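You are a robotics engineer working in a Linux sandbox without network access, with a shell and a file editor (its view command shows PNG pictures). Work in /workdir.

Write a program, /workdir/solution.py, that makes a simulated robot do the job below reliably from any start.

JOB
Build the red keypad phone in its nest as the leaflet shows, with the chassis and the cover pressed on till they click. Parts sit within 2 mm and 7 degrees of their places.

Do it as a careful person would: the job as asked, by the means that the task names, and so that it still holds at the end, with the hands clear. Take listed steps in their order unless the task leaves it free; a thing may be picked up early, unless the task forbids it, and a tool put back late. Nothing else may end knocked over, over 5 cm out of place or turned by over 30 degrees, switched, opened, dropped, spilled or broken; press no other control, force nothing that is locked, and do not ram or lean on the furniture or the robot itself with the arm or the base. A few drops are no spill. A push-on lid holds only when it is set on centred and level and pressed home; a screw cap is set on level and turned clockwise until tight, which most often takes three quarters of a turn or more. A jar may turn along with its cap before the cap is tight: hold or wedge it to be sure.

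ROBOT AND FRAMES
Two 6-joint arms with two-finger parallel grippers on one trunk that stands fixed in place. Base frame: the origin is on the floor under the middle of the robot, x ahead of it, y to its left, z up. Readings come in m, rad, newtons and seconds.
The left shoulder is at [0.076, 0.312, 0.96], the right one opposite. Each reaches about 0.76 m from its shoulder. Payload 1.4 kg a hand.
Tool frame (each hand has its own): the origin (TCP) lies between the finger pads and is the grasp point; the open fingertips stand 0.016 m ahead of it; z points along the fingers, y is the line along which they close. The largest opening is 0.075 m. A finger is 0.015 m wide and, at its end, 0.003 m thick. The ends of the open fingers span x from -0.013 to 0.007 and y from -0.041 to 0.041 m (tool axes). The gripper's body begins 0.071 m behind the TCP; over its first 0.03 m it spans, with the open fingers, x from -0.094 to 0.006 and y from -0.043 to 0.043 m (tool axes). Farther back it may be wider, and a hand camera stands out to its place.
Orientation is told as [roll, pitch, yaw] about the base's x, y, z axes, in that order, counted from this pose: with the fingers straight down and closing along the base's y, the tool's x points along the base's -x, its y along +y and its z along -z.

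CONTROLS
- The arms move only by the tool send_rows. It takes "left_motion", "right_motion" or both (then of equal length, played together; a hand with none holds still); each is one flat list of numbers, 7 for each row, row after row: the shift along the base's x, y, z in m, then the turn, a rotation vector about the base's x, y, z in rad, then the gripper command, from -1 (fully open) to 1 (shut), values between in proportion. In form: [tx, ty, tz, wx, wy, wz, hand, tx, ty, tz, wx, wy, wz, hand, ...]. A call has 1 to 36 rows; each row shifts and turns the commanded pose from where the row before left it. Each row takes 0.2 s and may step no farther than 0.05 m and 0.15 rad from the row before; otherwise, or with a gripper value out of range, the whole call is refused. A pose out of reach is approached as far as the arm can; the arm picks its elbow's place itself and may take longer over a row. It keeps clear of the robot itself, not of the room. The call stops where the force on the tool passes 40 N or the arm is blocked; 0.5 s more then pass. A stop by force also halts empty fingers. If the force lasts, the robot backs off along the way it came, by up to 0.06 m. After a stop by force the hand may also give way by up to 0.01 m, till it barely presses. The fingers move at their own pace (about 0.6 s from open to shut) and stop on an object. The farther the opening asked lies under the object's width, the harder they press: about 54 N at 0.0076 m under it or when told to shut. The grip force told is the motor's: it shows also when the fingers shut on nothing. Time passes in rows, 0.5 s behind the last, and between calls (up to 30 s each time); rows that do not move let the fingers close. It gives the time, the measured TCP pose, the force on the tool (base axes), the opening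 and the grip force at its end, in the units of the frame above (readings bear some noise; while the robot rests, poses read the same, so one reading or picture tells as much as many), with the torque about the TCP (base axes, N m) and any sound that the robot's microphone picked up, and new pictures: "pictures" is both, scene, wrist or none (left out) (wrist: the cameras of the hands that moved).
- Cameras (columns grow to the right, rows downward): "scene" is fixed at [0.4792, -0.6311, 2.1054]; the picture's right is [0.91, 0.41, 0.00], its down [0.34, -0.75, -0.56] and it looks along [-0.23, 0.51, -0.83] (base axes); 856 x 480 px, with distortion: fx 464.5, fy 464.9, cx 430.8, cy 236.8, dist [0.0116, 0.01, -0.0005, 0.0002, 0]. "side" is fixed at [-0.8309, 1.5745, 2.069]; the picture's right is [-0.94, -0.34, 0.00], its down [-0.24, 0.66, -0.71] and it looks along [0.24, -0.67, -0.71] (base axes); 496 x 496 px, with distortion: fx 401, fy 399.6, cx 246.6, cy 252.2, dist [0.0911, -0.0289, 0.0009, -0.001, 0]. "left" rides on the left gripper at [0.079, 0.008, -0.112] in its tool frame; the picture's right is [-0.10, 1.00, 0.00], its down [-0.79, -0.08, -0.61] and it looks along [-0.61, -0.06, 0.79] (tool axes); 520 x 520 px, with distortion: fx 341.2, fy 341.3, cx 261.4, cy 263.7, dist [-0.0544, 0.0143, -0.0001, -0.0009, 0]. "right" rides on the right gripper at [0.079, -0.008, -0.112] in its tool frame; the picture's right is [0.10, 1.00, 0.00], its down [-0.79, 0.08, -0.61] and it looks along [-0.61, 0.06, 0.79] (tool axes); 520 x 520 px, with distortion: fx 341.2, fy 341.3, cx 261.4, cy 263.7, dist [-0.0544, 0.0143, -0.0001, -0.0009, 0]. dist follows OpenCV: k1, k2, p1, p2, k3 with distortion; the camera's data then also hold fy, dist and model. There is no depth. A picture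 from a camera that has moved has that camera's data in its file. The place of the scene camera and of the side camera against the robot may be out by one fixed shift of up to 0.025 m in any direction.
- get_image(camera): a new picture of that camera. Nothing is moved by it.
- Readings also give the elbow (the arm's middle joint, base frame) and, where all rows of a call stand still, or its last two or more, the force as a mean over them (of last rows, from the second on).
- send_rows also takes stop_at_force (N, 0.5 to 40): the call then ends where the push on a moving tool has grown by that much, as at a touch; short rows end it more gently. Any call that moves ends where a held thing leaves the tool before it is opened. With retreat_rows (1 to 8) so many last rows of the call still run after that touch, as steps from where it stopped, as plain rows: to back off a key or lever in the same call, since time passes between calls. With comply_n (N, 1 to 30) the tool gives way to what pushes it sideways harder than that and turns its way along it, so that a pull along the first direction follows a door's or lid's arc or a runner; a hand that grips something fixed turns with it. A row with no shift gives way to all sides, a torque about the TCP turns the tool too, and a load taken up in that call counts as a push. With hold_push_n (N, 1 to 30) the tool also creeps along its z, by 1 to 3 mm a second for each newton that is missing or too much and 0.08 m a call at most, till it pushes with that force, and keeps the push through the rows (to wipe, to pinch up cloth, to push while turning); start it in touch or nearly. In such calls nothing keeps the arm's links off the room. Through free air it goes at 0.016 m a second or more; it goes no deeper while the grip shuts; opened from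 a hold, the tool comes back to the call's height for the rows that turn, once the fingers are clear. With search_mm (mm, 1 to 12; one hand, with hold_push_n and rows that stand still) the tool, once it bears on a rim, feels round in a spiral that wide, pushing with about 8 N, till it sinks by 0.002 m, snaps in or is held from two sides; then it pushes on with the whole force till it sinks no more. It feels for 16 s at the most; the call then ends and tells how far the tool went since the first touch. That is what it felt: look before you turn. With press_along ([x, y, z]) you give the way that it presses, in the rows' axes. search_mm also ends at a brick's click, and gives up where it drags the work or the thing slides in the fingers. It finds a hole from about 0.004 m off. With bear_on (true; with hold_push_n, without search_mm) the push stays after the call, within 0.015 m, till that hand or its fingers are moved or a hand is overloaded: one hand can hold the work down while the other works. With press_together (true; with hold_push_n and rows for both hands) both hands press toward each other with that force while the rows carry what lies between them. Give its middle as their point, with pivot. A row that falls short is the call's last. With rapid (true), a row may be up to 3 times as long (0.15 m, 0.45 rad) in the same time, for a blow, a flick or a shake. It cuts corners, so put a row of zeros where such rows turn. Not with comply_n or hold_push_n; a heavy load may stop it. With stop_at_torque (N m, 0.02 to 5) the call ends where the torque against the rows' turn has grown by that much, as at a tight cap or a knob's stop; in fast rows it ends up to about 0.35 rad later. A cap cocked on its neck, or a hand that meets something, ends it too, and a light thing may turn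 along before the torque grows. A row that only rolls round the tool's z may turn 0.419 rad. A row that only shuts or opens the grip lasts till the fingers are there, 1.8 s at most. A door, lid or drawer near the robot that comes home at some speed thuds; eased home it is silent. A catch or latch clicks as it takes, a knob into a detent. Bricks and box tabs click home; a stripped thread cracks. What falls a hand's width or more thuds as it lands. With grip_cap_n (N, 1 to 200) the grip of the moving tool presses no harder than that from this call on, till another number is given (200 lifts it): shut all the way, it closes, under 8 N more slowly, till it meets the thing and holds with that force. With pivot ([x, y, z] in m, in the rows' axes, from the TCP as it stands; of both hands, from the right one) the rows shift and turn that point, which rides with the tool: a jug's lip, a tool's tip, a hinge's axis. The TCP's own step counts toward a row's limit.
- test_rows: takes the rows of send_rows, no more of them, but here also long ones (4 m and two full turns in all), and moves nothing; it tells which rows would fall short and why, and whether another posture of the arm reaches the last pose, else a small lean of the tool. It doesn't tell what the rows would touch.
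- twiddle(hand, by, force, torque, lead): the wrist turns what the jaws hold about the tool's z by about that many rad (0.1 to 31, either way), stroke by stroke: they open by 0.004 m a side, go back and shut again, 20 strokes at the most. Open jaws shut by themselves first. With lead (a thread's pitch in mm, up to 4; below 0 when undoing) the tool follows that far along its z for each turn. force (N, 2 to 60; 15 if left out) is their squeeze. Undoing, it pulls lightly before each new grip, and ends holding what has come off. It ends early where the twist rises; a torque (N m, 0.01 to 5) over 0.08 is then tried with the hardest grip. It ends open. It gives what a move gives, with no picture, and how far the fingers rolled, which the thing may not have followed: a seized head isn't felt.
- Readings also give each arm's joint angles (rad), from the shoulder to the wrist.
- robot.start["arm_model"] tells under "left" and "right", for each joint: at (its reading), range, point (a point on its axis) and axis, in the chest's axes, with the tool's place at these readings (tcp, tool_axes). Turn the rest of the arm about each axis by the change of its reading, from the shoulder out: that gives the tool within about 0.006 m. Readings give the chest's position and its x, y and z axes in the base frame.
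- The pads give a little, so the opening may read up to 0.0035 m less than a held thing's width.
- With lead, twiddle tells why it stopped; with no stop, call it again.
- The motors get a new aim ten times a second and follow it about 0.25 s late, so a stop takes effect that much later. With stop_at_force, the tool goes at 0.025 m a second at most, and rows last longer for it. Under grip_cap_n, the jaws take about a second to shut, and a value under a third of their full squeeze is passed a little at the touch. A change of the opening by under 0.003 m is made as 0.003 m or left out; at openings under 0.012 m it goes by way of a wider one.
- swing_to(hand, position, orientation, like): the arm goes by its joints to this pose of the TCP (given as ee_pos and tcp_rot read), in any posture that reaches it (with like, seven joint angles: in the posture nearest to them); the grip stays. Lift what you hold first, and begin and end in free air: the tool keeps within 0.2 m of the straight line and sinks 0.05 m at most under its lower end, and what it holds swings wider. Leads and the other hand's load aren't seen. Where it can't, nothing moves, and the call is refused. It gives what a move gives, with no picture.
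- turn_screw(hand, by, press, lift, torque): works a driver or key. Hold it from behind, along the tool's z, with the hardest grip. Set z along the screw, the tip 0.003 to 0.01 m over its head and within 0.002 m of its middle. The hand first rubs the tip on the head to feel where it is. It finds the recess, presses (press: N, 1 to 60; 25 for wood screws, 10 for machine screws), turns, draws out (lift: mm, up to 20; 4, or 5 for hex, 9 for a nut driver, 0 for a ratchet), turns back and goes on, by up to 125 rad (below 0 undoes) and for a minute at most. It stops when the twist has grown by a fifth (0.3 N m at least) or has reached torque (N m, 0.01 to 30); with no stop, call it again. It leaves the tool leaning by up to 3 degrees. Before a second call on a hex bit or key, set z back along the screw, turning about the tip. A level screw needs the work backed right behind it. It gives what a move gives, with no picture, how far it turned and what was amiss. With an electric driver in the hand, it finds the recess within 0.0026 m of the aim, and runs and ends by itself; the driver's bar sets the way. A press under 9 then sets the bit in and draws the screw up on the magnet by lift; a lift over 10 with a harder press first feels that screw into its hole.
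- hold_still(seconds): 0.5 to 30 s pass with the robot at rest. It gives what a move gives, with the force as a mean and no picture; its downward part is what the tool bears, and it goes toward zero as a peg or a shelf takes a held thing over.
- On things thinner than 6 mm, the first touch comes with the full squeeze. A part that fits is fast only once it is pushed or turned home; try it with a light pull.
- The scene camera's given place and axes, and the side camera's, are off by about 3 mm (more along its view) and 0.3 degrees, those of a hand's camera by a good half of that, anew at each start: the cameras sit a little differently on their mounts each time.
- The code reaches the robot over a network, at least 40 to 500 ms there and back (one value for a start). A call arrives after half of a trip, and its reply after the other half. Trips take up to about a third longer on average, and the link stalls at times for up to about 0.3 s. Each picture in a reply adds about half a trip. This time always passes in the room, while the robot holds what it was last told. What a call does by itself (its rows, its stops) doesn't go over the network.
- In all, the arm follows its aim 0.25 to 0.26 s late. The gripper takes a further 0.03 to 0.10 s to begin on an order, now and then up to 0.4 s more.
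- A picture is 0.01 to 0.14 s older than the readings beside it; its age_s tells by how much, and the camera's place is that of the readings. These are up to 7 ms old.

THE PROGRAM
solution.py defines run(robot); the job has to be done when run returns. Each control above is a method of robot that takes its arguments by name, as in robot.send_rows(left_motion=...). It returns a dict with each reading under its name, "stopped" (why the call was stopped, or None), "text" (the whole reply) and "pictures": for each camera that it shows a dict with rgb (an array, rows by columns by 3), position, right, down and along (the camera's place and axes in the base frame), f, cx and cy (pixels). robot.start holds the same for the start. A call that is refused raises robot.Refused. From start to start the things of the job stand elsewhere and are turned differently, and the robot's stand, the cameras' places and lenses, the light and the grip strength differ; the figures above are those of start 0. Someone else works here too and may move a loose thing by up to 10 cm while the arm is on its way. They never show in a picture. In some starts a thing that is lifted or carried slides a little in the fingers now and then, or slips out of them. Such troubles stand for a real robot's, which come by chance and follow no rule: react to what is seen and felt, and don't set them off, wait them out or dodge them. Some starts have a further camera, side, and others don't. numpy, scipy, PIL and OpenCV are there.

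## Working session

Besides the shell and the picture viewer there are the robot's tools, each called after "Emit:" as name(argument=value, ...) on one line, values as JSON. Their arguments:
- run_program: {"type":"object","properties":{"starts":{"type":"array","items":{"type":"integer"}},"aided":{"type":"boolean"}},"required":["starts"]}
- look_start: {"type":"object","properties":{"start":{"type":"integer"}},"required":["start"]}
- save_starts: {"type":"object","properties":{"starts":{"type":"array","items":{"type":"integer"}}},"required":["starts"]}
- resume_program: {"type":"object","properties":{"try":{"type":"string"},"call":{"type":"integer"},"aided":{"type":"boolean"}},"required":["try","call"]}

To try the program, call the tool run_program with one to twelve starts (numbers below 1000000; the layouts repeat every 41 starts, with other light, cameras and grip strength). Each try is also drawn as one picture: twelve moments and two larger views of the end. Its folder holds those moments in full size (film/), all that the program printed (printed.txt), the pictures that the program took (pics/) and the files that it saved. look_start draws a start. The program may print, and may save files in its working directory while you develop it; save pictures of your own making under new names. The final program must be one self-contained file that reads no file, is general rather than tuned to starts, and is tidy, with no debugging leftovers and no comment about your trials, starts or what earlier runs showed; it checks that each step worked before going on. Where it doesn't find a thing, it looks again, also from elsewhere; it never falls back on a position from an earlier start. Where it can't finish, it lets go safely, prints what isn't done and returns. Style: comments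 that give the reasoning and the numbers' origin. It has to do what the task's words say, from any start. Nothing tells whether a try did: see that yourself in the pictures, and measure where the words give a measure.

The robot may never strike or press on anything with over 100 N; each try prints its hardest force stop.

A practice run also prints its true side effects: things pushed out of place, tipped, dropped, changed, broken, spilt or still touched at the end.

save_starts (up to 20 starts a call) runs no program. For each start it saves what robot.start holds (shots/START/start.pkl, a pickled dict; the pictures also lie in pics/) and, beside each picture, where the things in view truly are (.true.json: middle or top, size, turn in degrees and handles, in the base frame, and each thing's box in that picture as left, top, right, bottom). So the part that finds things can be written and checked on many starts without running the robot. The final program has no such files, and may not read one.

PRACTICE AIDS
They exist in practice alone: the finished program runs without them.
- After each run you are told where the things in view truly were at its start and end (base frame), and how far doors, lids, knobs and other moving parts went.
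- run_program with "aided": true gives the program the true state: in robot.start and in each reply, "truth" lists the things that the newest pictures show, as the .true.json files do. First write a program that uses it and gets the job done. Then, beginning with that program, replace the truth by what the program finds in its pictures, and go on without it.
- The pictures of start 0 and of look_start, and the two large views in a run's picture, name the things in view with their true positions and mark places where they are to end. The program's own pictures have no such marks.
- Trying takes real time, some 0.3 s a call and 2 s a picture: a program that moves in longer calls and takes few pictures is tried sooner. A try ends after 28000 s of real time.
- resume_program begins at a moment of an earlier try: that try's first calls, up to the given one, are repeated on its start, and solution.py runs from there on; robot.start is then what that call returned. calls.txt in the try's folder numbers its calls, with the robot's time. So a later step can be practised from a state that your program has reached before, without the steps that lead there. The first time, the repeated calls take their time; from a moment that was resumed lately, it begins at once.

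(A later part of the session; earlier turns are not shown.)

```bash
cd /workdir && cat src/50_world.py src/60_plan.py src/90_run.py src/00_head.py
```

```text
# --------------------------------------------------------------- the bench

BENCH_AREA = (0.14, 0.76, -0.52, 0.52)
# Where a hand's camera looks from when it searches: x, y (for the left hand), z and lean.
LOOKOUTS = [(0.24, 0.22, 1.0, -5), (0.36, 0.2, 1.0, 0), (0.46, 0.24, 0.92, 0), (0.52, 0.33, 0.92, 14),
            (0.48, 0.15, 0.91, 15), (0.24, 0.05, 0.97, -5), (0.26, 0.38, 0.97, -5), (0.36, 0.05, 0.93, 6)]
PARKED = (0.27, 0.4, 0.95)
ON_RISER = (0.2, 0.2, 0.05, 0.1, 0.1, 0.3)
LYING = (0, 0, 1.5, 2, 2, 0)            # on the bench, on a mat, or aslant on its edge
FALLEN = (3, 3, 1, 5, 5, 8)
# Where a lost part is sought from: metres ahead and aside of its last place, and the hand's turn.
SEARCH = [(0, 0, 0), (0.07, 0, 0), (-0.07, 0, 0), (0, 0.08, 50), (0, -0.08, -50), (0, 0, 80), (0, 0, -80)]


def is_large(part):
    return part.shape.size.max() > 0.1


class World:
    """What is known of the things on the bench, and the looking that keeps it true."""

    def __init__(self, robot):
        self.arms = {side: Arm(robot, side) for side in ('left', 'right')}
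        self.things = {name: Thing(name, shape, flat_pose(0, 0, BENCH_Z)) for name, shape in SHAPES.items()}
        for mat, kit in KITS.items():
            for name, spot in kit.items():
                self[name].put(flat_pose(*np.array([*spot, RISER_TOP[mat]]) * MM), ON_RISER, self[mat])
        self.known, self.fixes = [], {}

    def __getitem__(self, name):
        return self.things[name]

    def group(self, host):
        """The host and all that it carries."""
        return sorted((thing for thing in self.things.values() if host in thing.chain()), key=lambda thing: thing is not host)

    def besides(self, part):
        return [thing for thing in self.known if thing is not part]

    def park(self, arm):
        x, y, z = PARKED
        arm.travel(pose(tool_axes(0), [x, y * np.sign(arm.pivots[0, 1]), z]), pictures='none')

    def lookout(self, arm, number):
        x, y, z, lean = LOOKOUTS[number]
        arm.travel(pose(tool_axes(0, lean * DEG), [x, y * np.sign(arm.pivots[0, 1]), z]), FULL_OPENING)
        return arm.view()

    def survey(self):
        """Find the mats, the nest, the chassis and the cover."""
        views = []
        for side, arm in self.arms.items():
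            self.make_way(arm)
            mine = [self.lookout(arm, number) for number in range(3)]
            settle_camera(mine)
            arm.cast = colour_cast(mine)
            for view in mine:
                view.cast = arm.cast
            self.find(self[side + ' mat'], [(arm, view) for view in mine[:2]], [arm], first=True)
            self.square_up(arm, self[side + ' mat'], mine)
            views += [(arm, view) for view in mine]
        for name in ('nest', 'chassis', 'battery cover'):
            self.find(self[name], views, list(self.arms.values())[::-1])

    def square_up(self, arm, mat, views):
        """One picture can't tell a turned mat from a turned hand; the hand's way over the mat can."""
        seen = []
        for view in views:
            if self.fix(arm, mat, view, 0.7):
                seen.append((arm.hand.place, view.read))
        if len(seen) > 1:
            true, read = (np.array([complex(*frame[:2, 3]) for frame in frames]) for frames in zip(*seen))
            angle = np.angle(np.vdot(true - true.mean(), read - read.mean()))
            shift = read.mean() - true.mean() * np.exp(1j * angle)
            change = flat_pose(shift.real, shift.imag, 0, angle)
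            mat.put(change @ mat.place, SURE)
            arm.hand.place = change @ seen[-1][0]
            arm.learn_error(seen[-1][1])
        arm.note(arm.reply)

    def make_way(self, arm):
        """Park the other arm if it is on this side of its shoulder."""
        for other in self.arms.values():
            if other is not arm and (other.read[1, 3] * np.sign(other.pivots[0, 1]) < 0.33 or other.read[2, 3] < 0.9):
                self.park(other)

    def find(self, thing, views, arms, first=False):
        """Search the views for the thing, and then new ones from the other lookouts."""
        if self.spot(thing, views, BENCH_AREA, first):
            return
        for number in list(range(3, len(LOOKOUTS))) + [2, 1, 0]:
            for arm in arms:
                self.make_way(arm)
                if self.spot(thing, [(arm, self.lookout(arm, number))], BENCH_AREA, first):
                    return
        raise Trouble(f'the {thing.name} is not to be seen')

    def spot(self, thing, views, area, first=False):
        """Put a loose thing where the views show it best; False if none shows it well."""
        group = self.group(thing)
        others = [other for other in self.known if other not in group]
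        cell = np.clip(np.hypot(*thing.shape.size[:2]) / 45, 1 * MM, 5 * MM)
        trials = []
        for arm, view in views:
            arm.hand.put(arm.true_of(view.read), SURE)
            thing.put(flat_pose(0, 0, BENCH_Z), SURE)
            found = sightings(view, group, others, area, cell)
            trials += [(score, place, arm, view) for score, place in found]
        best = None
        for _, place, arm, view in sorted(trials, key=lambda trial: -trial[0])[:2 if first else 6]:
            for half_turn in (0,) if first else (0, np.pi):
                # Before its first fix a hand's tilt is some degrees out; only then is it fitted too.
                arm.hand.put(arm.true_of(view.read), (5, 5, 5, 4, 4, 2) if first else (0, 0, 2, 0.3, 0.3, 0))
                lying = (1.5, 1.5, 1.5) if thing.name not in (*KITS, 'nest') else (0, 0, 0)
                thing.put(place @ flat_pose(0, 0, lying[0] * MM, half_turn), (40, 40, *lying, 15))
                edges = fit(view, group + others, [arm.hand, thing], (12, 9, 6, 4, 3, 2), group)
                share, count = edges.agreement() if edges else (0, 0)
                merit = share ** 2 * np.sqrt(count)
                note('spot', thing.name, arm.side, thing.place[:3, 3], yaw_of(thing.place) / DEG, share, count)
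                if share > 0.6 and count > 30 and (best is None or merit > best[0]):
                    best = merit, thing.place, arm, view, arm.hand.place
        if best is not None:
            _, place, arm, view, arm.hand.place = best
            thing.put(place, SURE if thing.name in (*KITS, 'nest') else LYING)
            self.known = others + group
            if first:
                arm.learn_error(view.read)
        for arm, _ in views:
            arm.note(arm.reply)
        return best is not None

    def refind(self, arm, part):
        """Search round its last place for a part that has slipped or been moved, and then all over."""
        last = part.frame
        self.known = self.besides(part)
        heading = np.arctan2(*(last[:2, 3] - arm.pivots[0, :2])[::-1])
        # From this height the smallest part is some 15 px long and the view covers 9 cm to each side.
        height = 0.09 + 0.8 * part.shape.size.max()
        for ahead, aside, swing in SEARCH:
            middle = apply(flat_pose(*last[:2, 3], BENCH_Z, heading), [ahead, aside, 0])
            frames = [pose(axes, middle - axes[:, 2] * height)
                      for axes in (tool_axes(heading + swing * DEG, lean * DEG) for lean in (0, 15, -15, 30, 45))]
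            frame = next((frame for frame in frames if arm.room(frame, 0.3) > 0.05 and arm.clears_body(frame)), None)
            if frame is not None:
                arm.travel(frame, FULL_OPENING)
                if self.make_out(arm, part, last, middle, 0.12):
                    return
        for number in range(len(LOOKOUTS)):
            for arm in self.arms.values():
                self.make_way(arm)
                self.lookout(arm, number)
                if self.make_out(arm, part, last, arm.hand.place[:3, 3], 0.2):
                    return
        raise Trouble(f'the {part.name} is not to be seen')

    def set_apart(self, part, frame):
        """A large part on the bench is a root of its own: it shows enough edges to fix a hand by."""
        part.put(frame, LYING)
        self.fixes = {key: fix for key, fix in self.fixes.items() if part.name not in key}

    def nearest_root(self, point):
        def distance(root):
            beyond = np.abs(apply(inverse(root.frame), point)[:2]) - root.shape.size[:2] / 2
            return np.linalg.norm(np.maximum(beyond, 0))

        root = min((self[name] for name in ('nest', *KITS)), key=distance)
        return root, distance(root)

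    def make_out(self, arm, part, last, middle, span):
        """Seek the part in the newest picture, lying on whatever is there; False if it doesn't show."""
        view, others = arm.view(), self.known
        self.fix(arm, self.nearest_root(middle)[0], view, 0.6)
        eye, top = arm.camera.frame[:3, 3], [0, 0, part.shape.high[0, 2]]
        part.put(flat_pose(0, 0, BENCH_Z + 0.007), SURE)
        area = np.repeat(middle[:2], 2) + [-span, span, -span, span]
        cell = np.clip(np.hypot(*part.shape.size[:2]) / 45, 1 * MM, 5 * MM)
        best = None
        for score, seen in sightings(view, [part], others, area, cell, 4):
            ray = apply(seen, top) - eye
            for quarter in range(4):
                place = seen @ flat_pose(0, 0, 0, quarter * np.pi / 2)
                for _ in range(3):
                    # The part is where the ray to its top meets the height that it would lie at.
                    place = rested(others, part, place)
                    place[:3, 3] += eye + ray * (apply(place, top)[2] - eye[2]) / ray[2] - apply(place, top)
                for reaches in ((8, 6, 4, 3), (3.01, 2)):
                    part.put(place, FALLEN)
                    edges = fit(view, others + [part], [part], reaches, [part])
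                    place = rested(others, part, part.place)
                share = edges.agreement()[0] if edges else 0
                alike = resemblance(view, others + [part], part)
                # A part that looks the same both ways round has most likely kept its turn.
                merit = share * alike * (1 + 0.06 * np.cos(yaw_of(part.place) - yaw_of(last)))
                note('make out', part.name, score, part.place[:3, 3] / MM, yaw_of(part.place) / DEG, share, alike)
                if share > 0.45 and alike > 0.35 and (best is None or merit > best[0]):
                    best = merit, part.place
        if best is not None:
            root, distance = self.nearest_root(best[1][:3, 3])
            if is_large(part) and (distance > 0 or root.name in KITS):
                self.set_apart(part, best[1])
            else:
                part.lay(best[1], FALLEN, root)
            self.known = others + [part]
        record(self, arm, part, view, None)
        return best is not None

    def attend(self, arm, root):
        """Take up the hand's error as it was last seen at this root."""
        if (arm.side, root.name) in self.fixes:
            arm.error = self.fixes[arm.side, root.name][1]
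            arm.note(arm.reply)

    def look(self, arm, root, part=None):
        """Fix the hand, what it holds and what the root carries by the newest picture."""
        last = self.fixes.get((arm.side, root.name))
        moved = step_between(last[0], arm.read) if last else np.ones(6)
        edges = self.fix(arm, root, arm.view(), min(1, np.linalg.norm(moved[:3]) / 0.4 + np.linalg.norm(moved[3:]) / 6), part)
        if edges is None:
            self.fixes.pop((arm.side, root.name), None)
            raise Lost(root)
        arm.learn_error(arm.read)
        self.fixes[arm.side, root.name] = arm.read, arm.error
        return edges

    def fix(self, arm, root, view, far, part=None):
        """Fit a view; far (0 to 1) tells how far the hand has come since its error was last seen."""
        hand, lens = arm.hand, arm.camera.place
        ground = [thing for thing in self.known if root in thing.chain()]
        tracked = ground + [thing for thing in self.known if hand in thing.chain()]
        if part is not root and part in ground:
            ground.remove(part)
        start = arm.true_of(view.read)

        def attempts():
            """Ever wider searches (far, turn of the camera), as long as the best fit is a poor one."""
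            yield far, np.zeros(3)
            for wide, enough in [(far, 0.6 if far < 0.1 else 0.8)] + [(1, 0.55)] * int(far < 0.7):
                if share < enough:
                    hand.place = start
                    yield from ((wide, swing) for swing in camera_turns(view, self.known, (4 + 4 * wide) * DEG, ground, 2))

        merit, share, place, doubt = 30, 0, None, None
        for wide, swing in attempts():
            hand.put(start, np.repeat([1.5 + 9 * wide, 0.25 + wide], 3))
            hand.place = start @ lens @ pose(turn(swing), np.zeros(3)) @ inverse(lens)
            edges = fit(view, self.known, [hand], (9, 6, 4, 3), ground)
            agreed, count = edges.agreement() if edges else (0, 0)
            # A freer hand fits a little better in any case, so it has to fit clearly better.
            if count / (1.25 if wide > far else 1) > merit:
                merit, share, place, doubt = count / (1.25 if wide > far else 1), agreed, hand.place, hand.doubt
        if share < 0.4:
            hand.place = start
            record(self, arm, root, view, None)
            return None
        hand.place, hand.doubt = place, doubt
        if part is not None and part.host is hand:
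            # What slides in the fingers slides downward, by up to the 6 mm that they cover of it.
            part.place = pose(part.place[:3, :3], part.expected[:3, 3])
            slide_to_fit([view], self.known, part, 6 * MM)
        elif part is not None and part is not root:
            slide_to_fit([view], self.known, part)
        edges = fit(view, self.known, [hand] + [thing for thing in tracked if thing.doubt.any()], (3.01, 2.5, 2), tracked)
        record(self, arm, root, view, edges)
        return edges


# ---------------------------------------------------------------- planning

Step = namedtuple('Step', 'part host seat wall tip across squeeze')
# The leaflet's steps in order. seat: the part's place in its host (mm). wall: how high the walls
# or pins that guide it stand over the seat. tip: the fingertips' height over its underside, chosen
# to clear these walls. across: the axes along which the fingers have room beside it. squeeze: in N.
STEPS = [
    Step('face shell', 'nest', (0, 0, 7.6), 3.8, 1.0, 'y', 20),
    Step('microphone', 'face shell', (53.7, 0, 1.7), 2.3, 2.3, 'xy', 15),
    Step('earpiece', 'face shell', (-52.9, 0, 1.7), 2.3, 2.3, 'xy', 15),
    Step('keypad', 'face shell', (23.8, 0, 1.7), 2.3, 2.3, 'y', 15),
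    Step('display', 'face shell', (-23.5, 0, 1.7), 2.3, 2.3, 'y', 15),
    Step('main board', 'face shell', (0, 0, 6.3), 3, -1.6, 'y', 15),
    Step('chassis', 'face shell', (0, 0, 5), 3.5, 2.0, 'y', 25),
    Step('vibration motor', 'chassis', (-17.8, 0, 7.05), 3, 2.6, 'y', 15),
    Step('torch lamp', 'chassis', (-50.8, 15.6, 7.05), 3, 2.8, 'xy', 15),
    Step('camera', 'chassis', (-50.8, -8, 7.05), 3, 2.8, 'x', 15),
    Step('aerial', 'chassis', (53.4, 0, 7.05), 3, 2.8, 'xy', 15),
    Step('loudspeaker', 'chassis', (-33, 0, 7.05), 3, 2.8, 'y', 15),
    Step('test card', 'chassis', (-2, 0, 10.55), 1.5, -2.5, 'xy', 14),
    Step('small battery', 'chassis', (28, 0, 7.05), 3, 2.8, 'y', 20),
    Step('battery cover', 'chassis', (0, 0, 9), 3, 2.0, 'y', 25),
]
# The parts that click on, each with the steps whose parts lie in sight under it.
CLICKING = {'chassis': STEPS[5:6], 'battery cover': STEPS[7:14]}
LEANS = (0, 5, -5, 10, -10, 15, 20, -20, 25, 30, 35, 40, 45)
FETCH_TIP = 1.8                         # mm, as tip above, for a grip that only brings a part to the bench
DETOUR_COST = 1.5                       # as much as a lean of 18 degrees
SWING = 45 * DEG                        # how far one push turns a part that no grip reaches
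Grip = namedtuple('Grip', 'arm hold width yaw lean')
# The free bench, in x and y from the nest, which is fixed on it: up to its edges, the leaflet and the next kit.
FREE_BENCH = np.array([[-0.234, -0.4], [0.185, 0.4]])


def hold_on(shape, yaw, lean, tip):
    """The hand's frame in a part's frame, with the fingers' patch of contact at the part's middle."""
    x, z = (values.ravel() for values in np.meshgrid(np.arange(-20, 6.1, 0.2), np.arange(FINGER_END, 0, -0.2)))
    # The inner face of a finger: a straight front edge, a flat end and a slanting back edge.
    face = np.c_[x, 0 * x, z][x > -6.3 - 0.73 * (FINGER_END - z)] * MM
    axes = tool_axes(yaw, lean)
    face = face @ axes.T
    lift = tip - face[:, 2].min()
    touching = (face[:, 2] + lift >= 0) & (face[:, 2] + lift <= shape.high[0, 2])
    return pose(axes, [*-face[touching, :2].mean(0), lift])


def grips_on(shape, arms, across, tip):
    """All the ways to hold a part; at yaw 0 the fingers close along its y."""
    return [Grip(arm, hold_on(shape, yaw * DEG, lean * DEG, tip * MM), shape.size[int(yaw % 180 == 0)], yaw, lean)
            for lean in LEANS for yaw in (0, 90, 180, 270) for arm in arms
            if 'xy'[yaw % 180 == 0] in across and shape.size[int(yaw % 180 == 0)] < FULL_OPENING - 0.01]


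def awkwardness(grip, *places, bend=STEADY_BEND):
    """How poor a grip is for a part at these places: a lean narrows both the hold and the view."""
    room = 1
    for place in places:
        end = place @ grip.hold
        room = min(room, grip.arm.room(end, bend))
        if room < 0.07 or grip.arm.room(raised(end, TRAVEL_Z + 0.005 - end[2, 3]), bend - 0.3) < 0.07:
            return np.inf
    return (grip.lean / 15) ** 2 + 0.1 / room


def ranked(grips, *places, bend=STEADY_BEND):
    """The grips that reach all the places, as (cost, grip), best first."""
    costs = [(awkwardness(grip, *places, bend=bend), grip) for grip in grips]
    return sorted((entry for entry in costs if entry[0] < np.inf), key=lambda entry: entry[0])


def fitting_grips(world, step, seat):
    return [grip for _, grip in ranked(grips_on(SHAPES[step.part], world.arms.values(), step.across, step.tip), seat)]


def allowed(world, grip, *places):
    world.make_way(grip.arm)
    return grip.arm.clears_body(*[place @ grip.hold for place in places])


def crowding(world, part, grip, place):
    """How high (mm) over the underside of a part at this place the ground is where the open fingers must go."""
    along, across = np.meshgrid(np.linspace(-7, 7, 6) * MM, grip.width / 2 + np.linspace(1, 8, 5) * MM)
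    spots = np.c_[np.tile(along.ravel(), 2), np.r_[across.ravel(), -across.ravel()], np.zeros(2 * along.size)]
    spots = apply(place @ flat_pose(0, 0, 0, grip.yaw * DEG), spots)
    return (heights(world.besides(part), spots) - spots[:, 2]).max() / MM


def hemmed_in(world, part, grip, place):
    """Whether a large part lies so close to something that less than 3 mm of its side is free."""
    return is_large(part) and crowding(world, part, grip, place) > max(part.shape.high[0, 2] / MM - 3, 1)


def fetching_grips(world, part, place):
    """The grips (cost, grip) that only have to lift the part from this place, best first."""
    # The fingers have more room beside a large part, so the arm may be less steady.
    grips = ranked(grips_on(part.shape, world.arms.values(), 'xy', FETCH_TIP), place, bend=0.4 if is_large(part) else STEADY_BEND)
    return sorted(((0.15 * cost + max(0, crowding(world, part, grip, place)), grip) for cost, grip in grips
                   if not hemmed_in(world, part, grip, place)), key=lambda entry: entry[0])[:10]


def astray(world, points):
    """How far each point lies outside the free bench."""
    low, high = world['nest'].frame[:2, 3] + FREE_BENCH
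    return np.maximum(low - points[..., :2], points[..., :2] - high).max(-1)


def stages(world, part):
    """For twelve turns of the part, the place nearest to the nest's front with room for it and the fingers."""
    length, width = sorted(part.shape.size[:2])[::-1]
    spine = np.linspace(-0.5, 0.5, 5)[:, None] * (length - width) * np.eye(3)[part.shape.size[:2].argmax()]
    spots = np.stack(np.meshgrid(np.arange(0.25, 0.55, 0.01), np.arange(-0.4, 0.4, 0.01), BENCH_Z), -1).reshape(-1, 3)
    spots = spots[np.linalg.norm(spots - world['nest'].frame[:3, 3] + [0.07, 0, 0], axis=1).argsort()]
    for yaw in np.arange(12) * 30 * DEG:
        points = spots[:, None] + apply(flat_pose(0, 0, 0, yaw), spine)
        clear = astray(world, points).max(1) < -width / 2 - 0.01
        for thing in world.besides(part):
            beyond = np.abs(apply(inverse(thing.frame), points)[..., :2]) - thing.shape.size[:2] / 2
            clear &= np.linalg.norm(np.maximum(beyond, 0), axis=2).min(1) > width / 2 + 0.02
        if clear.any():
            yield flat_pose(*spots[clear.argmax()], yaw)


def detours(world, part, fitting, seat):
    """The ways (cost, grip, stage, later grip) of bringing a part to its seat by way of the bench."""
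    fetching = fetching_grips(world, part, part.frame)
    for stage in stages(world, part):
        way = np.linalg.norm((stage - seat)[:2, 3])
        for later_cost, later in ranked(fitting[:4], stage, seat)[:2]:
            for cost, grip in fetching:
                yield DETOUR_COST + cost + 0.15 * awkwardness(grip, stage) + later_cost + 2 * way, grip, stage, later


def plan(world, step, seat, failed):
    """The grip for the part where it lies, and where to put it down for a better one (None: straight to its seat).

    failed lists the grips (side, yaw, lean) that have been tried in vain at this place. If no grip reaches, both are None.
    """
    def price(option):
        return option[0] + 2 * failed.count(name_of(option[1]))

    def options():
        part, fitting = world[step.part], fitting_grips(world, step, seat)
        direct = [(cost, grip, None, None) for cost, grip in ranked(fitting, part.frame, seat)
                  if not hemmed_in(world, part, grip, part.frame)]
        # What is thin can't be taken up from the bench again, and it tips less when held by its ends.
        if step.tip < 0:
            yield from sorted(direct, key=lambda option: price(option) + 3 * bool(option[1].yaw % 180))
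            return
        # A small part that has fallen goes by the bench in any case: there it lies flat and at a known height.
        if not is_large(part) and part.doubt[2] > 0.5 * MM:
            direct = []
        yield from sorted((option for option in direct if price(option) < DETOUR_COST), key=price)
        yield from sorted(direct + list(detours(world, part, fitting, seat)), key=price)[:40]

    lying = world[step.part].frame
    for cost, grip, stage, later in options():
        if cost < np.inf and (allowed(world, grip, lying, seat) if stage is None
                              else allowed(world, grip, lying, stage) and allowed(world, later, stage, seat)):
            return grip, stage
    return None, None


def swung(part, pivot, angle):
    """The part's frame after a turn about the point that lies so far along its x."""
    middle = apply(part.frame, [pivot, 0, 0])
    return flat_pose(*middle, angle) @ flat_pose(*-middle) @ part.frame


def swings(world, part):
    """The ways (cost, contact, pivot, angle) of pushing one end of a part round the other, toward where a grip reaches it."""
    length, width = part.shape.size[:2]
    # The grid is widened by the room that the fingers need afterwards.
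    grid = top_grid(part, 9) * [1, 1.4, 0]
    for end, side, offset in product((-1, 1), (-1, 1), (0.2, 0.38)):
        # Pushed at e from its middle, a slab turns about a point 0.08 L^2 / e to the other side.
        pivot, angle = -end * length * 0.08 / offset, -end * side * SWING
        points = np.array([apply(swung(part, pivot, angle * share), grid) for share in (0.5, 1)]).reshape(-1, 3)
        blocked = np.maximum(heights(world.besides(part), points) - points[:, 2] - MM, 0.5 * astray(world, points)).clip(0, 6 * MM)
        # What stands near the pivot only turns the part; what stands before the finger is pushed along.
        cost = 10 * np.mean(blocked / MM * np.tile((grid[:, 0] - pivot) / length * 2, 2) ** 2)
        # A part may lag behind the push, so it should be in reach before the end; else a second swing is needed.
        places = [(share, swung(part, pivot, share * angle)) for share in (0.75, 1.3)]
        then = next((share + 0.3 * price for share, place in places
                     for price, grip in fetching_grips(world, part, place) if allowed(world, grip, place)), None)
        if then is not None:
            yield cost + then, np.array([end * offset * length, side * width / 2, part.shape.high[0, 2] - 3 * MM]), pivot, angle


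def plan_swing(world, part):
    """The arm, the hand's way and the part's place afterwards, for the best swing that a hand can make."""
    # At best the fingertips come down 12 mm clear of the part; if they can't, on its rim or on its top.
    options = sorted(product(swings(world, part), (12, 6, 0, -6)), key=lambda option: option[0][0] - 0.08 * option[1])
    for (_, contact, pivot, angle), behind in options:
        tips = [apply(part.frame, contact + [0, np.sign(contact[1]) * gap * MM, 0]) for gap in (behind + 7, behind, behind - 5)]
        tips = np.array(tips + [apply(swung(part, pivot, angle * share), contact) for share in np.linspace(0.1, 1, 11)])
        if (heights(world.besides(part), tips) > tips[:, 2]).any():
            continue
        for lean, arm in product((0, 10, -10, 20, -20, 30, -30, 40, 45), world.arms.values()):
            axes = tool_axes(0, lean * DEG)
            way = [pose(axes, tip - fingertip(axes)) for tip in tips[1:]]
            if (min(arm.room(frame, 0.45) for frame in way[::4]) > 0.03 and arm.room(raised(way[-1], 0.05), 0.3) > 0.02
                    and arm.clears_body(way[0], way[-1])):
                return arm, way, swung(part, pivot, angle)
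    raise Trouble(f'no hand reaches the {part.name}')


def name_of(grip):
    return grip.arm.side, grip.yaw, grip.lean


def run(robot):
    job, to_do = Job(robot), list(STEPS)
    try:
        job.world.survey()
        while to_do:
            job.assemble(to_do[0])
            del to_do[0]
        print('The phone is built; the chassis and the cover have clicked home.')
    except (Trouble, robot.Refused) as reason:
        print(f'Not finished, as {reason}. Not fitted: {", ".join(step.part for step in to_do)}.')
    if job.doubtful:
        print(f'Not seen to lie flat: {", ".join(sorted(job.doubtful))}.')
    with suppress(robot.Refused):
        job.withdraw()
"""Build the red keypad phone in its nest.

The arms are soft and their readings are millimetres and degrees out, while the parts have some
0.6 mm of play. So all places come from the hands' cameras: the edges of block models of the parts
are fitted to each picture, which tells where the hand is against the mat or the nest, how the part
lies in the fingers, and afterwards whether it lies flat in its seat.
"""
```

```bash
cd /workdir && cat src/10_geom.py src/20_shapes.py src/25_models.py | cut -c1-260; cat dev/hooks.py dev/run1.py build.sh final.sh
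```

```text
from collections import namedtuple
from contextlib import suppress
from itertools import product

import cv2
import numpy as np
from scipy.optimize import linprog
from scipy.spatial.transform import Rotation

MM = 0.001
DEG = np.pi / 180
UNITS = np.repeat([MM, DEG], 3)


# ---------------------------------------------------------------- geometry

def turn(vector):
    return Rotation.from_rotvec(vector).as_matrix()


def turn_of(matrix):
    return Rotation.from_matrix(matrix).as_rotvec()


def pose(rotation, position):
    frame = np.eye(4)
    frame[:3, :3], frame[:3, 3] = rotation, position
    return frame


def flat_pose(x, y, z, yaw=0.0):
    return pose(turn([0, 0, yaw]), [x, y, z])


def inverse(frame):
    return pose(frame[:3, :3].T, -frame[:3, :3].T @ frame[:3, 3])


def apply(frame, points):
    return np.asarray(points) @ frame[:3, :3].T + frame[:3, 3]


def nudged(frame, step):
    """The frame after a shift step[:3] and a turn step[3:] in its own axes."""
    return frame @ pose(turn(step[3:]), step[:3])


def step_between(start, end):
    """The step for which nudged(start, step) is end."""
    relative = inverse(start) @ end
    return np.r_[relative[:3, 3], turn_of(relative[:3, :3])]


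def yaw_of(frame):
    return np.arctan2(frame[1, 0], frame[0, 0])


def wrapped(angle):
    return (angle + np.pi) % (2 * np.pi) - np.pi


def nearest_turn(matrix):
    left, _, right = np.linalg.svd(matrix)
    return left @ right

# ------------------------------------------------------------------ shapes

BENCH_Z = 0.740
BENCH, BLUE, NAVY, TEAL = (195, 180, 145), (75, 170, 210), (55, 85, 165), (45, 120, 115)
RED, ORANGE, YELLOW, GREEN = (185, 55, 50), (230, 135, 45), (235, 195, 55), (45, 125, 65)
WHITE, STEEL, PLATE, GREY = (228, 228, 218), (195, 192, 185), (165, 165, 165), (140, 142, 150)
SMOKE, SLATE, BLACK = (70, 65, 65), (60, 60, 60), (40, 40, 42)
GOLD, BRASS, LENS = (215, 170, 70), (165, 125, 40), (36, 33, 68)
SIDE_SHADE = 0.6


def slab(length, width, z0, z1, colour, at=(0, 0), radius=0.0, wall=np.inf, trust=1.0):
    """An upright block; with a wall it is open at the top, like a tray."""
    x, y = at
    return dict(low=(x - length / 2, y - width / 2, z0), high=(x + length / 2, y + width / 2, z1),
                colour=colour, radius=radius, wall=wall, trust=trust)


def patch(length, width, z, colour, at=(0, 0), radius=0.0, trust=1.0):
    return slab(length, width, z, z + 0.02, colour, at, radius, trust=trust)


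def disc(diameter, z, colour, at=(0, 0), trust=1.0):
    return patch(diameter, diameter, z, colour, at, diameter / 2, trust)


def ridge(length, width, z, at, bright=False):
    """The thin wall round a pocket, which shows as a dark line, or as a bright one if it is of steel."""
    return dict(patch(length, width, z, None, at, trust=1.5 if bright else 0.5), line=-1 if bright else 1)


class Shape:
    """Upright blocks with rounded corners, and points along their upper and lower rims."""

    def __init__(self, *blocks):
        self.low, self.high, self.radius, self.wall = (np.array([b[key] for b in blocks], float) * MM
                                                       for key in ('low', 'high', 'radius', 'wall'))
        self.colour = np.array([b['colour'] for b in blocks if b['colour'] is not None], float)
        self.middle = (self.low + self.high)[:, :2] / 2
        self.straight = (self.high - self.low)[:, :2] / 2 - self.radius[:, None]
        self.size = self.high.max(0) - self.low.min(0)
        rows = []
        for number, entry in enumerate(blocks):
            low, high = self.low[number, 2], self.high[number, 2]
            # A lower rim lies in its own shadow and is the less sure one.
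            rims = [(high, 1.0)] + [(low, 0.4)] * int(high - low > 0.6 * MM)
            for height, trust in rims * (entry['trust'] > 0):
                for spot, along, spacing in self.rim(number):
                    rows.append([*spot, height, *along, 0, spacing, trust * entry['trust'], number])
        rows = np.array(rows)
        self.points, self.along, self.spacing, self.trust = rows[:, :3], rows[:, 3:6], rows[:, 6], rows[:, 7]
        self.block = rows[:, 8].astype(int)
        self.lines = np.array([entry.get('line', 0) for entry in blocks])[self.block]
        self.lot = (np.arange(len(rows)) * 0.618034) % 1

    def rim(self, number):
        middle, straight, radius = self.middle[number], self.straight[number], self.radius[number]
        spacing = np.clip((straight.max() + radius) / 12, 0.7 * MM, 4 * MM)
        for quarter in range(4):
            out = np.round([np.cos(quarter * np.pi / 2), np.sin(quarter * np.pi / 2)])
            along = np.array([-out[1], out[0]])
            half = straight @ np.abs(along) - (0.6 * MM if radius == 0 else 0)
            count = int(2 * half / spacing + 0.7)
            for share in (np.arange(count) + 0.5) / max(count, 1):
                yield middle + out * (straight + radius) + along * half * (2 * share - 1), along, spacing
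            count = int(radius * np.pi / 2 / spacing + 0.3)
            for angle in (np.arange(count) + 0.5) / max(count, 1) * np.pi / 2:
                ray = out * np.cos(angle) + along * np.sin(angle)
                yield middle + (out + along) * straight + ray * radius, (-ray[1], ray[0]), spacing


FINGER_PIECES = [
    [(5.4, 0, 15.1), (-6.3, 0, 15.1), (6.3, 2.5, 15.6), (-6.3, 2.5, 15.1), (6.4, 7.4, -12.2), (6.4, 0, -12.2),
     (-26.2, 0, -12.2)],
    [(6.4, 7.4, -12.2), (6.4, 0, -12.2), (-26.2, 0, -12.2), (6.8, 25.5, -57), (6.8, 0, -57), (-58, 0, -57),
     (-20, 27, -57)]]
FINGER_OUTLINE = [(5.39, 0, 15.09), (-6.28, 0, 15.08), (-35.6, 0, -25), (6.26, 2.51, 15.56), (6.35, 7.35, -12.16),
                  (6.74, 20.63, -45)]
BODY_BELOW = 0.29


def finger_points(points, side, opening):
    points = np.array(points, float) * MM
    points[:, 1] = side * (points[:, 1] + opening / 2)
    return points



# The parts as measured in close pictures, in mm. A part's x runs from the earpiece end of the
# phone to its microphone end, and its origin is the middle of its underside.
SHAPES = {
    'nest': Shape(slab(163.1, 91.5, 0, 7.85, PLATE, trust=0), patch(163.1, 91.5, 7.9, PLATE, trust=0.5),
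                  patch(9.05, 51.9, 9.1, YELLOW, (-75.45, 0)),
                  *[slab(24.85, 4.75, 8.1, 11.5, BLACK, (x * 54.83, y * 30)) for x in (-1, 1) for y in (-1, 1)],
                  *[slab(4.45, 16.45, 8.1, 11.5, BLACK, (x * 65, y * 19.7)) for x in (-1, 1) for y in (-1, 1)]),
    'face shell': Shape(slab(124.2, 54.2, 0, 4.1, RED, radius=8, wall=1.5),
                        patch(34.8, 33.8, 2.1, SMOKE, (-23.45, 0), 1), patch(2.9, 11.8, 2.1, SMOKE, (-53.4, 0), 1.4),
                        *[patch(6.5, 11.6, 2.1, SMOKE, (7.45 + 8.2 * row, y), 1.2)
                          for row in range(5) for y in (-13, 0, 13)]),
    'earpiece': Shape(slab(9.8, 18, 0.6, 4.5, BLACK), patch(7.85, 15.3, 5.15, STEEL),
                      *[patch(2, 2.3, 5.3, GOLD, (0, y)) for y in (-5, 5)]),
    'microphone': Shape(slab(9, 12.9, 1.1, 4.85, ORANGE), disc(5.8, 5.25, STEEL)),
    'display': Shape(slab(42, 39.9, 0, 5.05, STEEL, trust=0), patch(42, 39.9, 5.1, STEEL),
                     patch(15.7, 18, 5.35, ORANGE, (13.3, 0)), patch(3.1, 14, 5.4, BLACK, (6.9, 0))),
    'keypad': Shape(slab(44, 42, 0, 4.55, WHITE, trust=0), patch(44, 42, 4.6, WHITE), patch(2.9, 24, 5.1, GREEN, (-20, 0)),
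                    *[disc(3.05, 5, GREY, (7.95 * row + 0.4, y)) for row in range(-2, 3) for y in (-13, 0, 13)]),
    'main board': Shape(slab(116.2, 47.3, 0.3, 1.25, GREEN), patch(32, 30, 3.2, STEEL, (-26, 0)),
                        patch(18, 21, 3.2, STEEL, (17, -6.5)), patch(7.7, 8.6, 2.95, STEEL, (54.1, 0))),
    'chassis': Shape(slab(124, 54, 0, 7.2, GREY, radius=8), slab(17.4, 27.6, 7.2, 10.6, SLATE, (-2.7, 0), trust=0),
                     *[patch(1.5, 2.7, 10.95, GOLD, (x, y)) for x in (-5.4, -2.8, -0.2) for y in (-4, 4)],
                     *[patch(3.3, 2.1, 7.45, GOLD, (10.7, y)) for y in (-4, 0, 4)],
                     ridge(13.45, 11, 7.65, (-50.8, 15.6)), ridge(15.4, 14.8, 7.65, (-50.8, -8.2)),
                     ridge(17.3, 26, 7.65, (-33.1, 0)), ridge(12, 17.9, 7.4, (-18.3, 0)),
                     ridge(40.3, 46.1, 7.65, (28, 0)), ridge(10.4, 32, 7.65, (53.4, 0)),
                     ridge(16.8, 27.7, 12, (-2.7, 0), bright=True)),
    'vibration motor': Shape(slab(8.9, 16.1, 0.65, 4.35, BRASS), patch(5.15, 12.6, 4.9, STEEL, radius=0.8)),
    'torch lamp': Shape(slab(11, 9.1, 0.3, 5.45, WHITE), disc(4.2, 5.9, YELLOW)),
    'camera': Shape(slab(13, 13, 0.4, 4.85, SLATE), disc(5.7, 5.4, LENS, trust=0.6)),
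    'aerial': Shape(slab(6.8, 29.9, 0.4, 5.8, ORANGE)),
    'loudspeaker': Shape(slab(14.6, 23.6, 0.5, 5.7, NAVY), patch(9.7, 19, 6.2, SLATE, radius=3.5)),
    'test card': Shape(slab(15.2, 24.85, 0.3, 0.8, TEAL), patch(15.2, 16.75, 0.85, YELLOW, (0, -4.05))),
    'small battery': Shape(slab(38.1, 44.1, 0.5, 5.75, BLACK), patch(7.3, 40.4, 6.1, YELLOW, (-13.55, 0))),
    'battery cover': Shape(slab(124, 54, 0, 8.1, RED, radius=8), disc(6.8, 9.1, WHITE, (-50.6, 15.55)),
                           disc(9.2, 9.5, SMOKE, (-50.8, -8.2))),
}

# Each mat is a kit tray: its parts lie on risers at these spots, about 10 mm over the bench.
RISER_TOP = {'left mat': 10, 'right mat': 10.3}
KITS = {'left mat': {'face shell': (0, -108.1), 'main board': (0, -22.2), 'display': (-42.1, 56),
                     'keypad': (42.1, 56), 'earpiece': (-42.1, 122.1), 'microphone': (42.1, 122.1)},
        'right mat': {'small battery': (-56, 51.9), 'aerial': (6.1, 51.9), 'loudspeaker': (58.1, 51.9),
                      'camera': (-66.1, 120), 'torch lamp': (-22, 120), 'vibration motor': (22.1, 120),
                      'test card': (66.2, 120)}}
# A riser is about 0.8 times as long and as wide as its part.
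SHAPES.update({mat: Shape(slab(190, 300, 0, 3, BLUE, radius=8),
                          *[slab(*SHAPES[name].size[:2] * 0.8 / MM, 3, RISER_TOP[mat], BLUE, spot, trust=0)
                            for name, spot in kit.items()]) for mat, kit in KITS.items()})

# ---- dev hooks
import pickle, os, time, json, traceback
np.set_printoptions(precision=1, suppress=True, linewidth=220, floatmode='fixed')
DEV = dict(calls=0, looks=0, clock=0.0)
def note(*a):
    if a[0] in ('spot',) and not CONFIG.get('spots'): return
    with open('log.txt', 'a') as fh:
        print(f"[{DEV['calls']}|{DEV['looks']}|{DEV['clock']:.0f}]", *[f'{x:.2f}' if isinstance(x, (float, np.floating)) else (f'({x[0]:.2g} {x[1]})' if isinstance(x, tuple) and len(x) == 2 else x) for x in a], file=fh)
def truth(part):
    t = DEV.get('truth', {}).get(part.name)
    return '' if not t else f"T[{t['centre'][0]*1000:.0f} {t['centre'][1]*1000:.0f} {t['foot_top_z'][0]*1000-740:.0f} y{t['yaw']:.0f} t{t.get('tilt', 0)}]"
class Spy:
    def __init__(s, robot): s.r = robot; s.start = robot.start; s.Refused = robot.Refused
    def __getattr__(s, name):
        f = getattr(s.r, name)
        def call(**kw):
            s.n = vars(s).get('n', 0) + 1
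            if s.n > CONFIG.get('most', 1200): raise RuntimeError('call budget')
            o = f(**kw); DEV['calls'] += 1; DEV['clock'] = o.get('clock') or DEV['clock']
            if o.get('truth') and o.get('pictures'): DEV['truth'] = {t['name']: t for t in o['truth']}
            extra = [l for l in o['text'].split('\n') if not l.startswith(('left_', 'right_', 'clock', 'chest', 'pictures', 'truth', 'taken')) and l.strip() != 'taken' and 'joints allow' not in l and 'stops so far' not in l and 'every row is in' not in l and 'would fall short' not in l and 'head pan' not in l]
            if extra: note('   reply:', ' / '.join(extra)[:300])
            with open('replies.pkl', 'ab') as fh: pickle.dump((DEV['calls'], name, kw, {k: v for k, v in o.items() if k != 'pictures'}), fh)
            return o
        return call
def state_of(world):
    name = lambda t: t.name if t else None
    things = list(world.things.values()) + [t for a in world.arms.values() for t in (a.hand, a.camera)]
    return dict(things={t.name: {**{k: v for k, v in vars(t).items() if k not in ('shape', 'host')}, 'host': name(t.host)} for t in things},
                known=[t.name for t in world.known], world={k: v for k, v in vars(world).items() if k not in ('arms', 'things', 'known')},
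                arms={s: {k: (name(v) if k == 'load' else v) for k, v in vars(a).items() if k not in ('robot', 'hand', 'camera')} for s, a in world.arms.items()})
def load_state(world, st):
    things = {t.name: t for t in list(world.things.values()) + [t for a in world.arms.values() for t in (a.hand, a.camera)]}
    for n, d in st['things'].items(): vars(things[n]).update({**d, 'host': things.get(d['host'])})
    world.known = [things[n] for n in st['known']]; vars(world).update(st['world'])
    for s, d in st['arms'].items(): vars(world.arms[s]).update({**d, 'load': things.get(d.get('load'))})
def record(world, arm, root, view, edges):
    DEV['looks'] += 1
    os.makedirs('looks', exist_ok=True)
    st = state_of(world)
    for a in st['arms'].values(): a['reply'] = {k: v for k, v in a['reply'].items() if k != 'pictures'}
    e = None if edges is None else dict(u=view.pixels(edges.in_camera()), r=edges.misses(), w=edges.weight, t=edges.trust, owner=[edges.things[i].name for i in edges.owner])
    pic = dict(rgb=cv2.imencode('.png', view.rgb)[1], f=view.focal[0], fy=view.focal[1], cx=view.centre[0], cy=view.centre[1], dist=view.dist)
    pickle.dump(dict(state=st, side=arm.side, root=root.name, pic=pic, opening=view.opening, read=view.read, edges=e, truth=DEV.get('truth'), calls=DEV['calls']), open(f"looks/{DEV['looks']:03d}.pkl", 'wb'))
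    if edges is None or edges.agreement()[0] < 0.5: note('   weak look', root.name, edges and edges.agreement())
def checkpoint(world, index):
    pickle.dump(dict(state=state_of(world), dev=DEV, index=index), open(f'check{index}.pkl', 'wb'))
    note('=== step', index, STEPS[index].part if index < len(STEPS) else 'end')
def begin(robot):
    spy = Spy(robot)
    if CONFIG.get('resume'):
        folder, index = CONFIG['resume']
        spy.start = pickle.load(open(f'/workdir/runs/{folder}/start.pkl', 'rb'))
        if CONFIG.get('look'):
            ck = pickle.load(open(f"/workdir/runs/{folder}/looks/{CONFIG['look']:03d}.pkl", 'rb')); DEV.update(calls=ck['calls'], looks=CONFIG['look'], truth=ck['truth'] or {})
        else:
            ck = pickle.load(open(f'/workdir/runs/{folder}/check{index}.pkl', 'rb')); DEV.update(ck['dev'])
        job = Job(spy); load_state(job.world, ck['state'])
    else:
        job, index = Job(spy), None
    pickle.dump(spy.start, open('start.pkl', 'wb'))
    return job, index
def run(robot):
    job, index = begin(robot)
    try:
        if index is None:
            job.world.survey(); index = 0
        for i in range(index, CONFIG.get('until', len(STEPS))):
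            checkpoint(job.world, i)
            job.assemble(STEPS[i])
        checkpoint(job.world, i + 1)
        job.withdraw()
        print('done', DEV['calls'], DEV['looks'])
    except Exception: print(''.join(traceback.format_exc().splitlines(True)[-5:]))
#!/bin/bash
# usage: build.sh "<python dict args>" [runner]
cd /workdir
{ cat src/[1-8]*.py; echo; echo "CONFIG = dict($1)"; cat dev/hooks.py; cat dev/${2:-run1}.py; } > solution.py
python -c "import ast;ast.parse(open('solution.py').read())"
#!/bin/bash
# builds the final solution.py: sources without the logging lines
cd /workdir
cat src/00_head.py src/[1-9]*.py | grep -v -E '^\s*(note|record)\(' > solution.py
python -c "import ast;ast.parse(open('solution.py').read())" && ! grep -n -E '\b(truth|CONFIG|record)\b|[^._]note\(' solution.py | grep -v 'def note'
```

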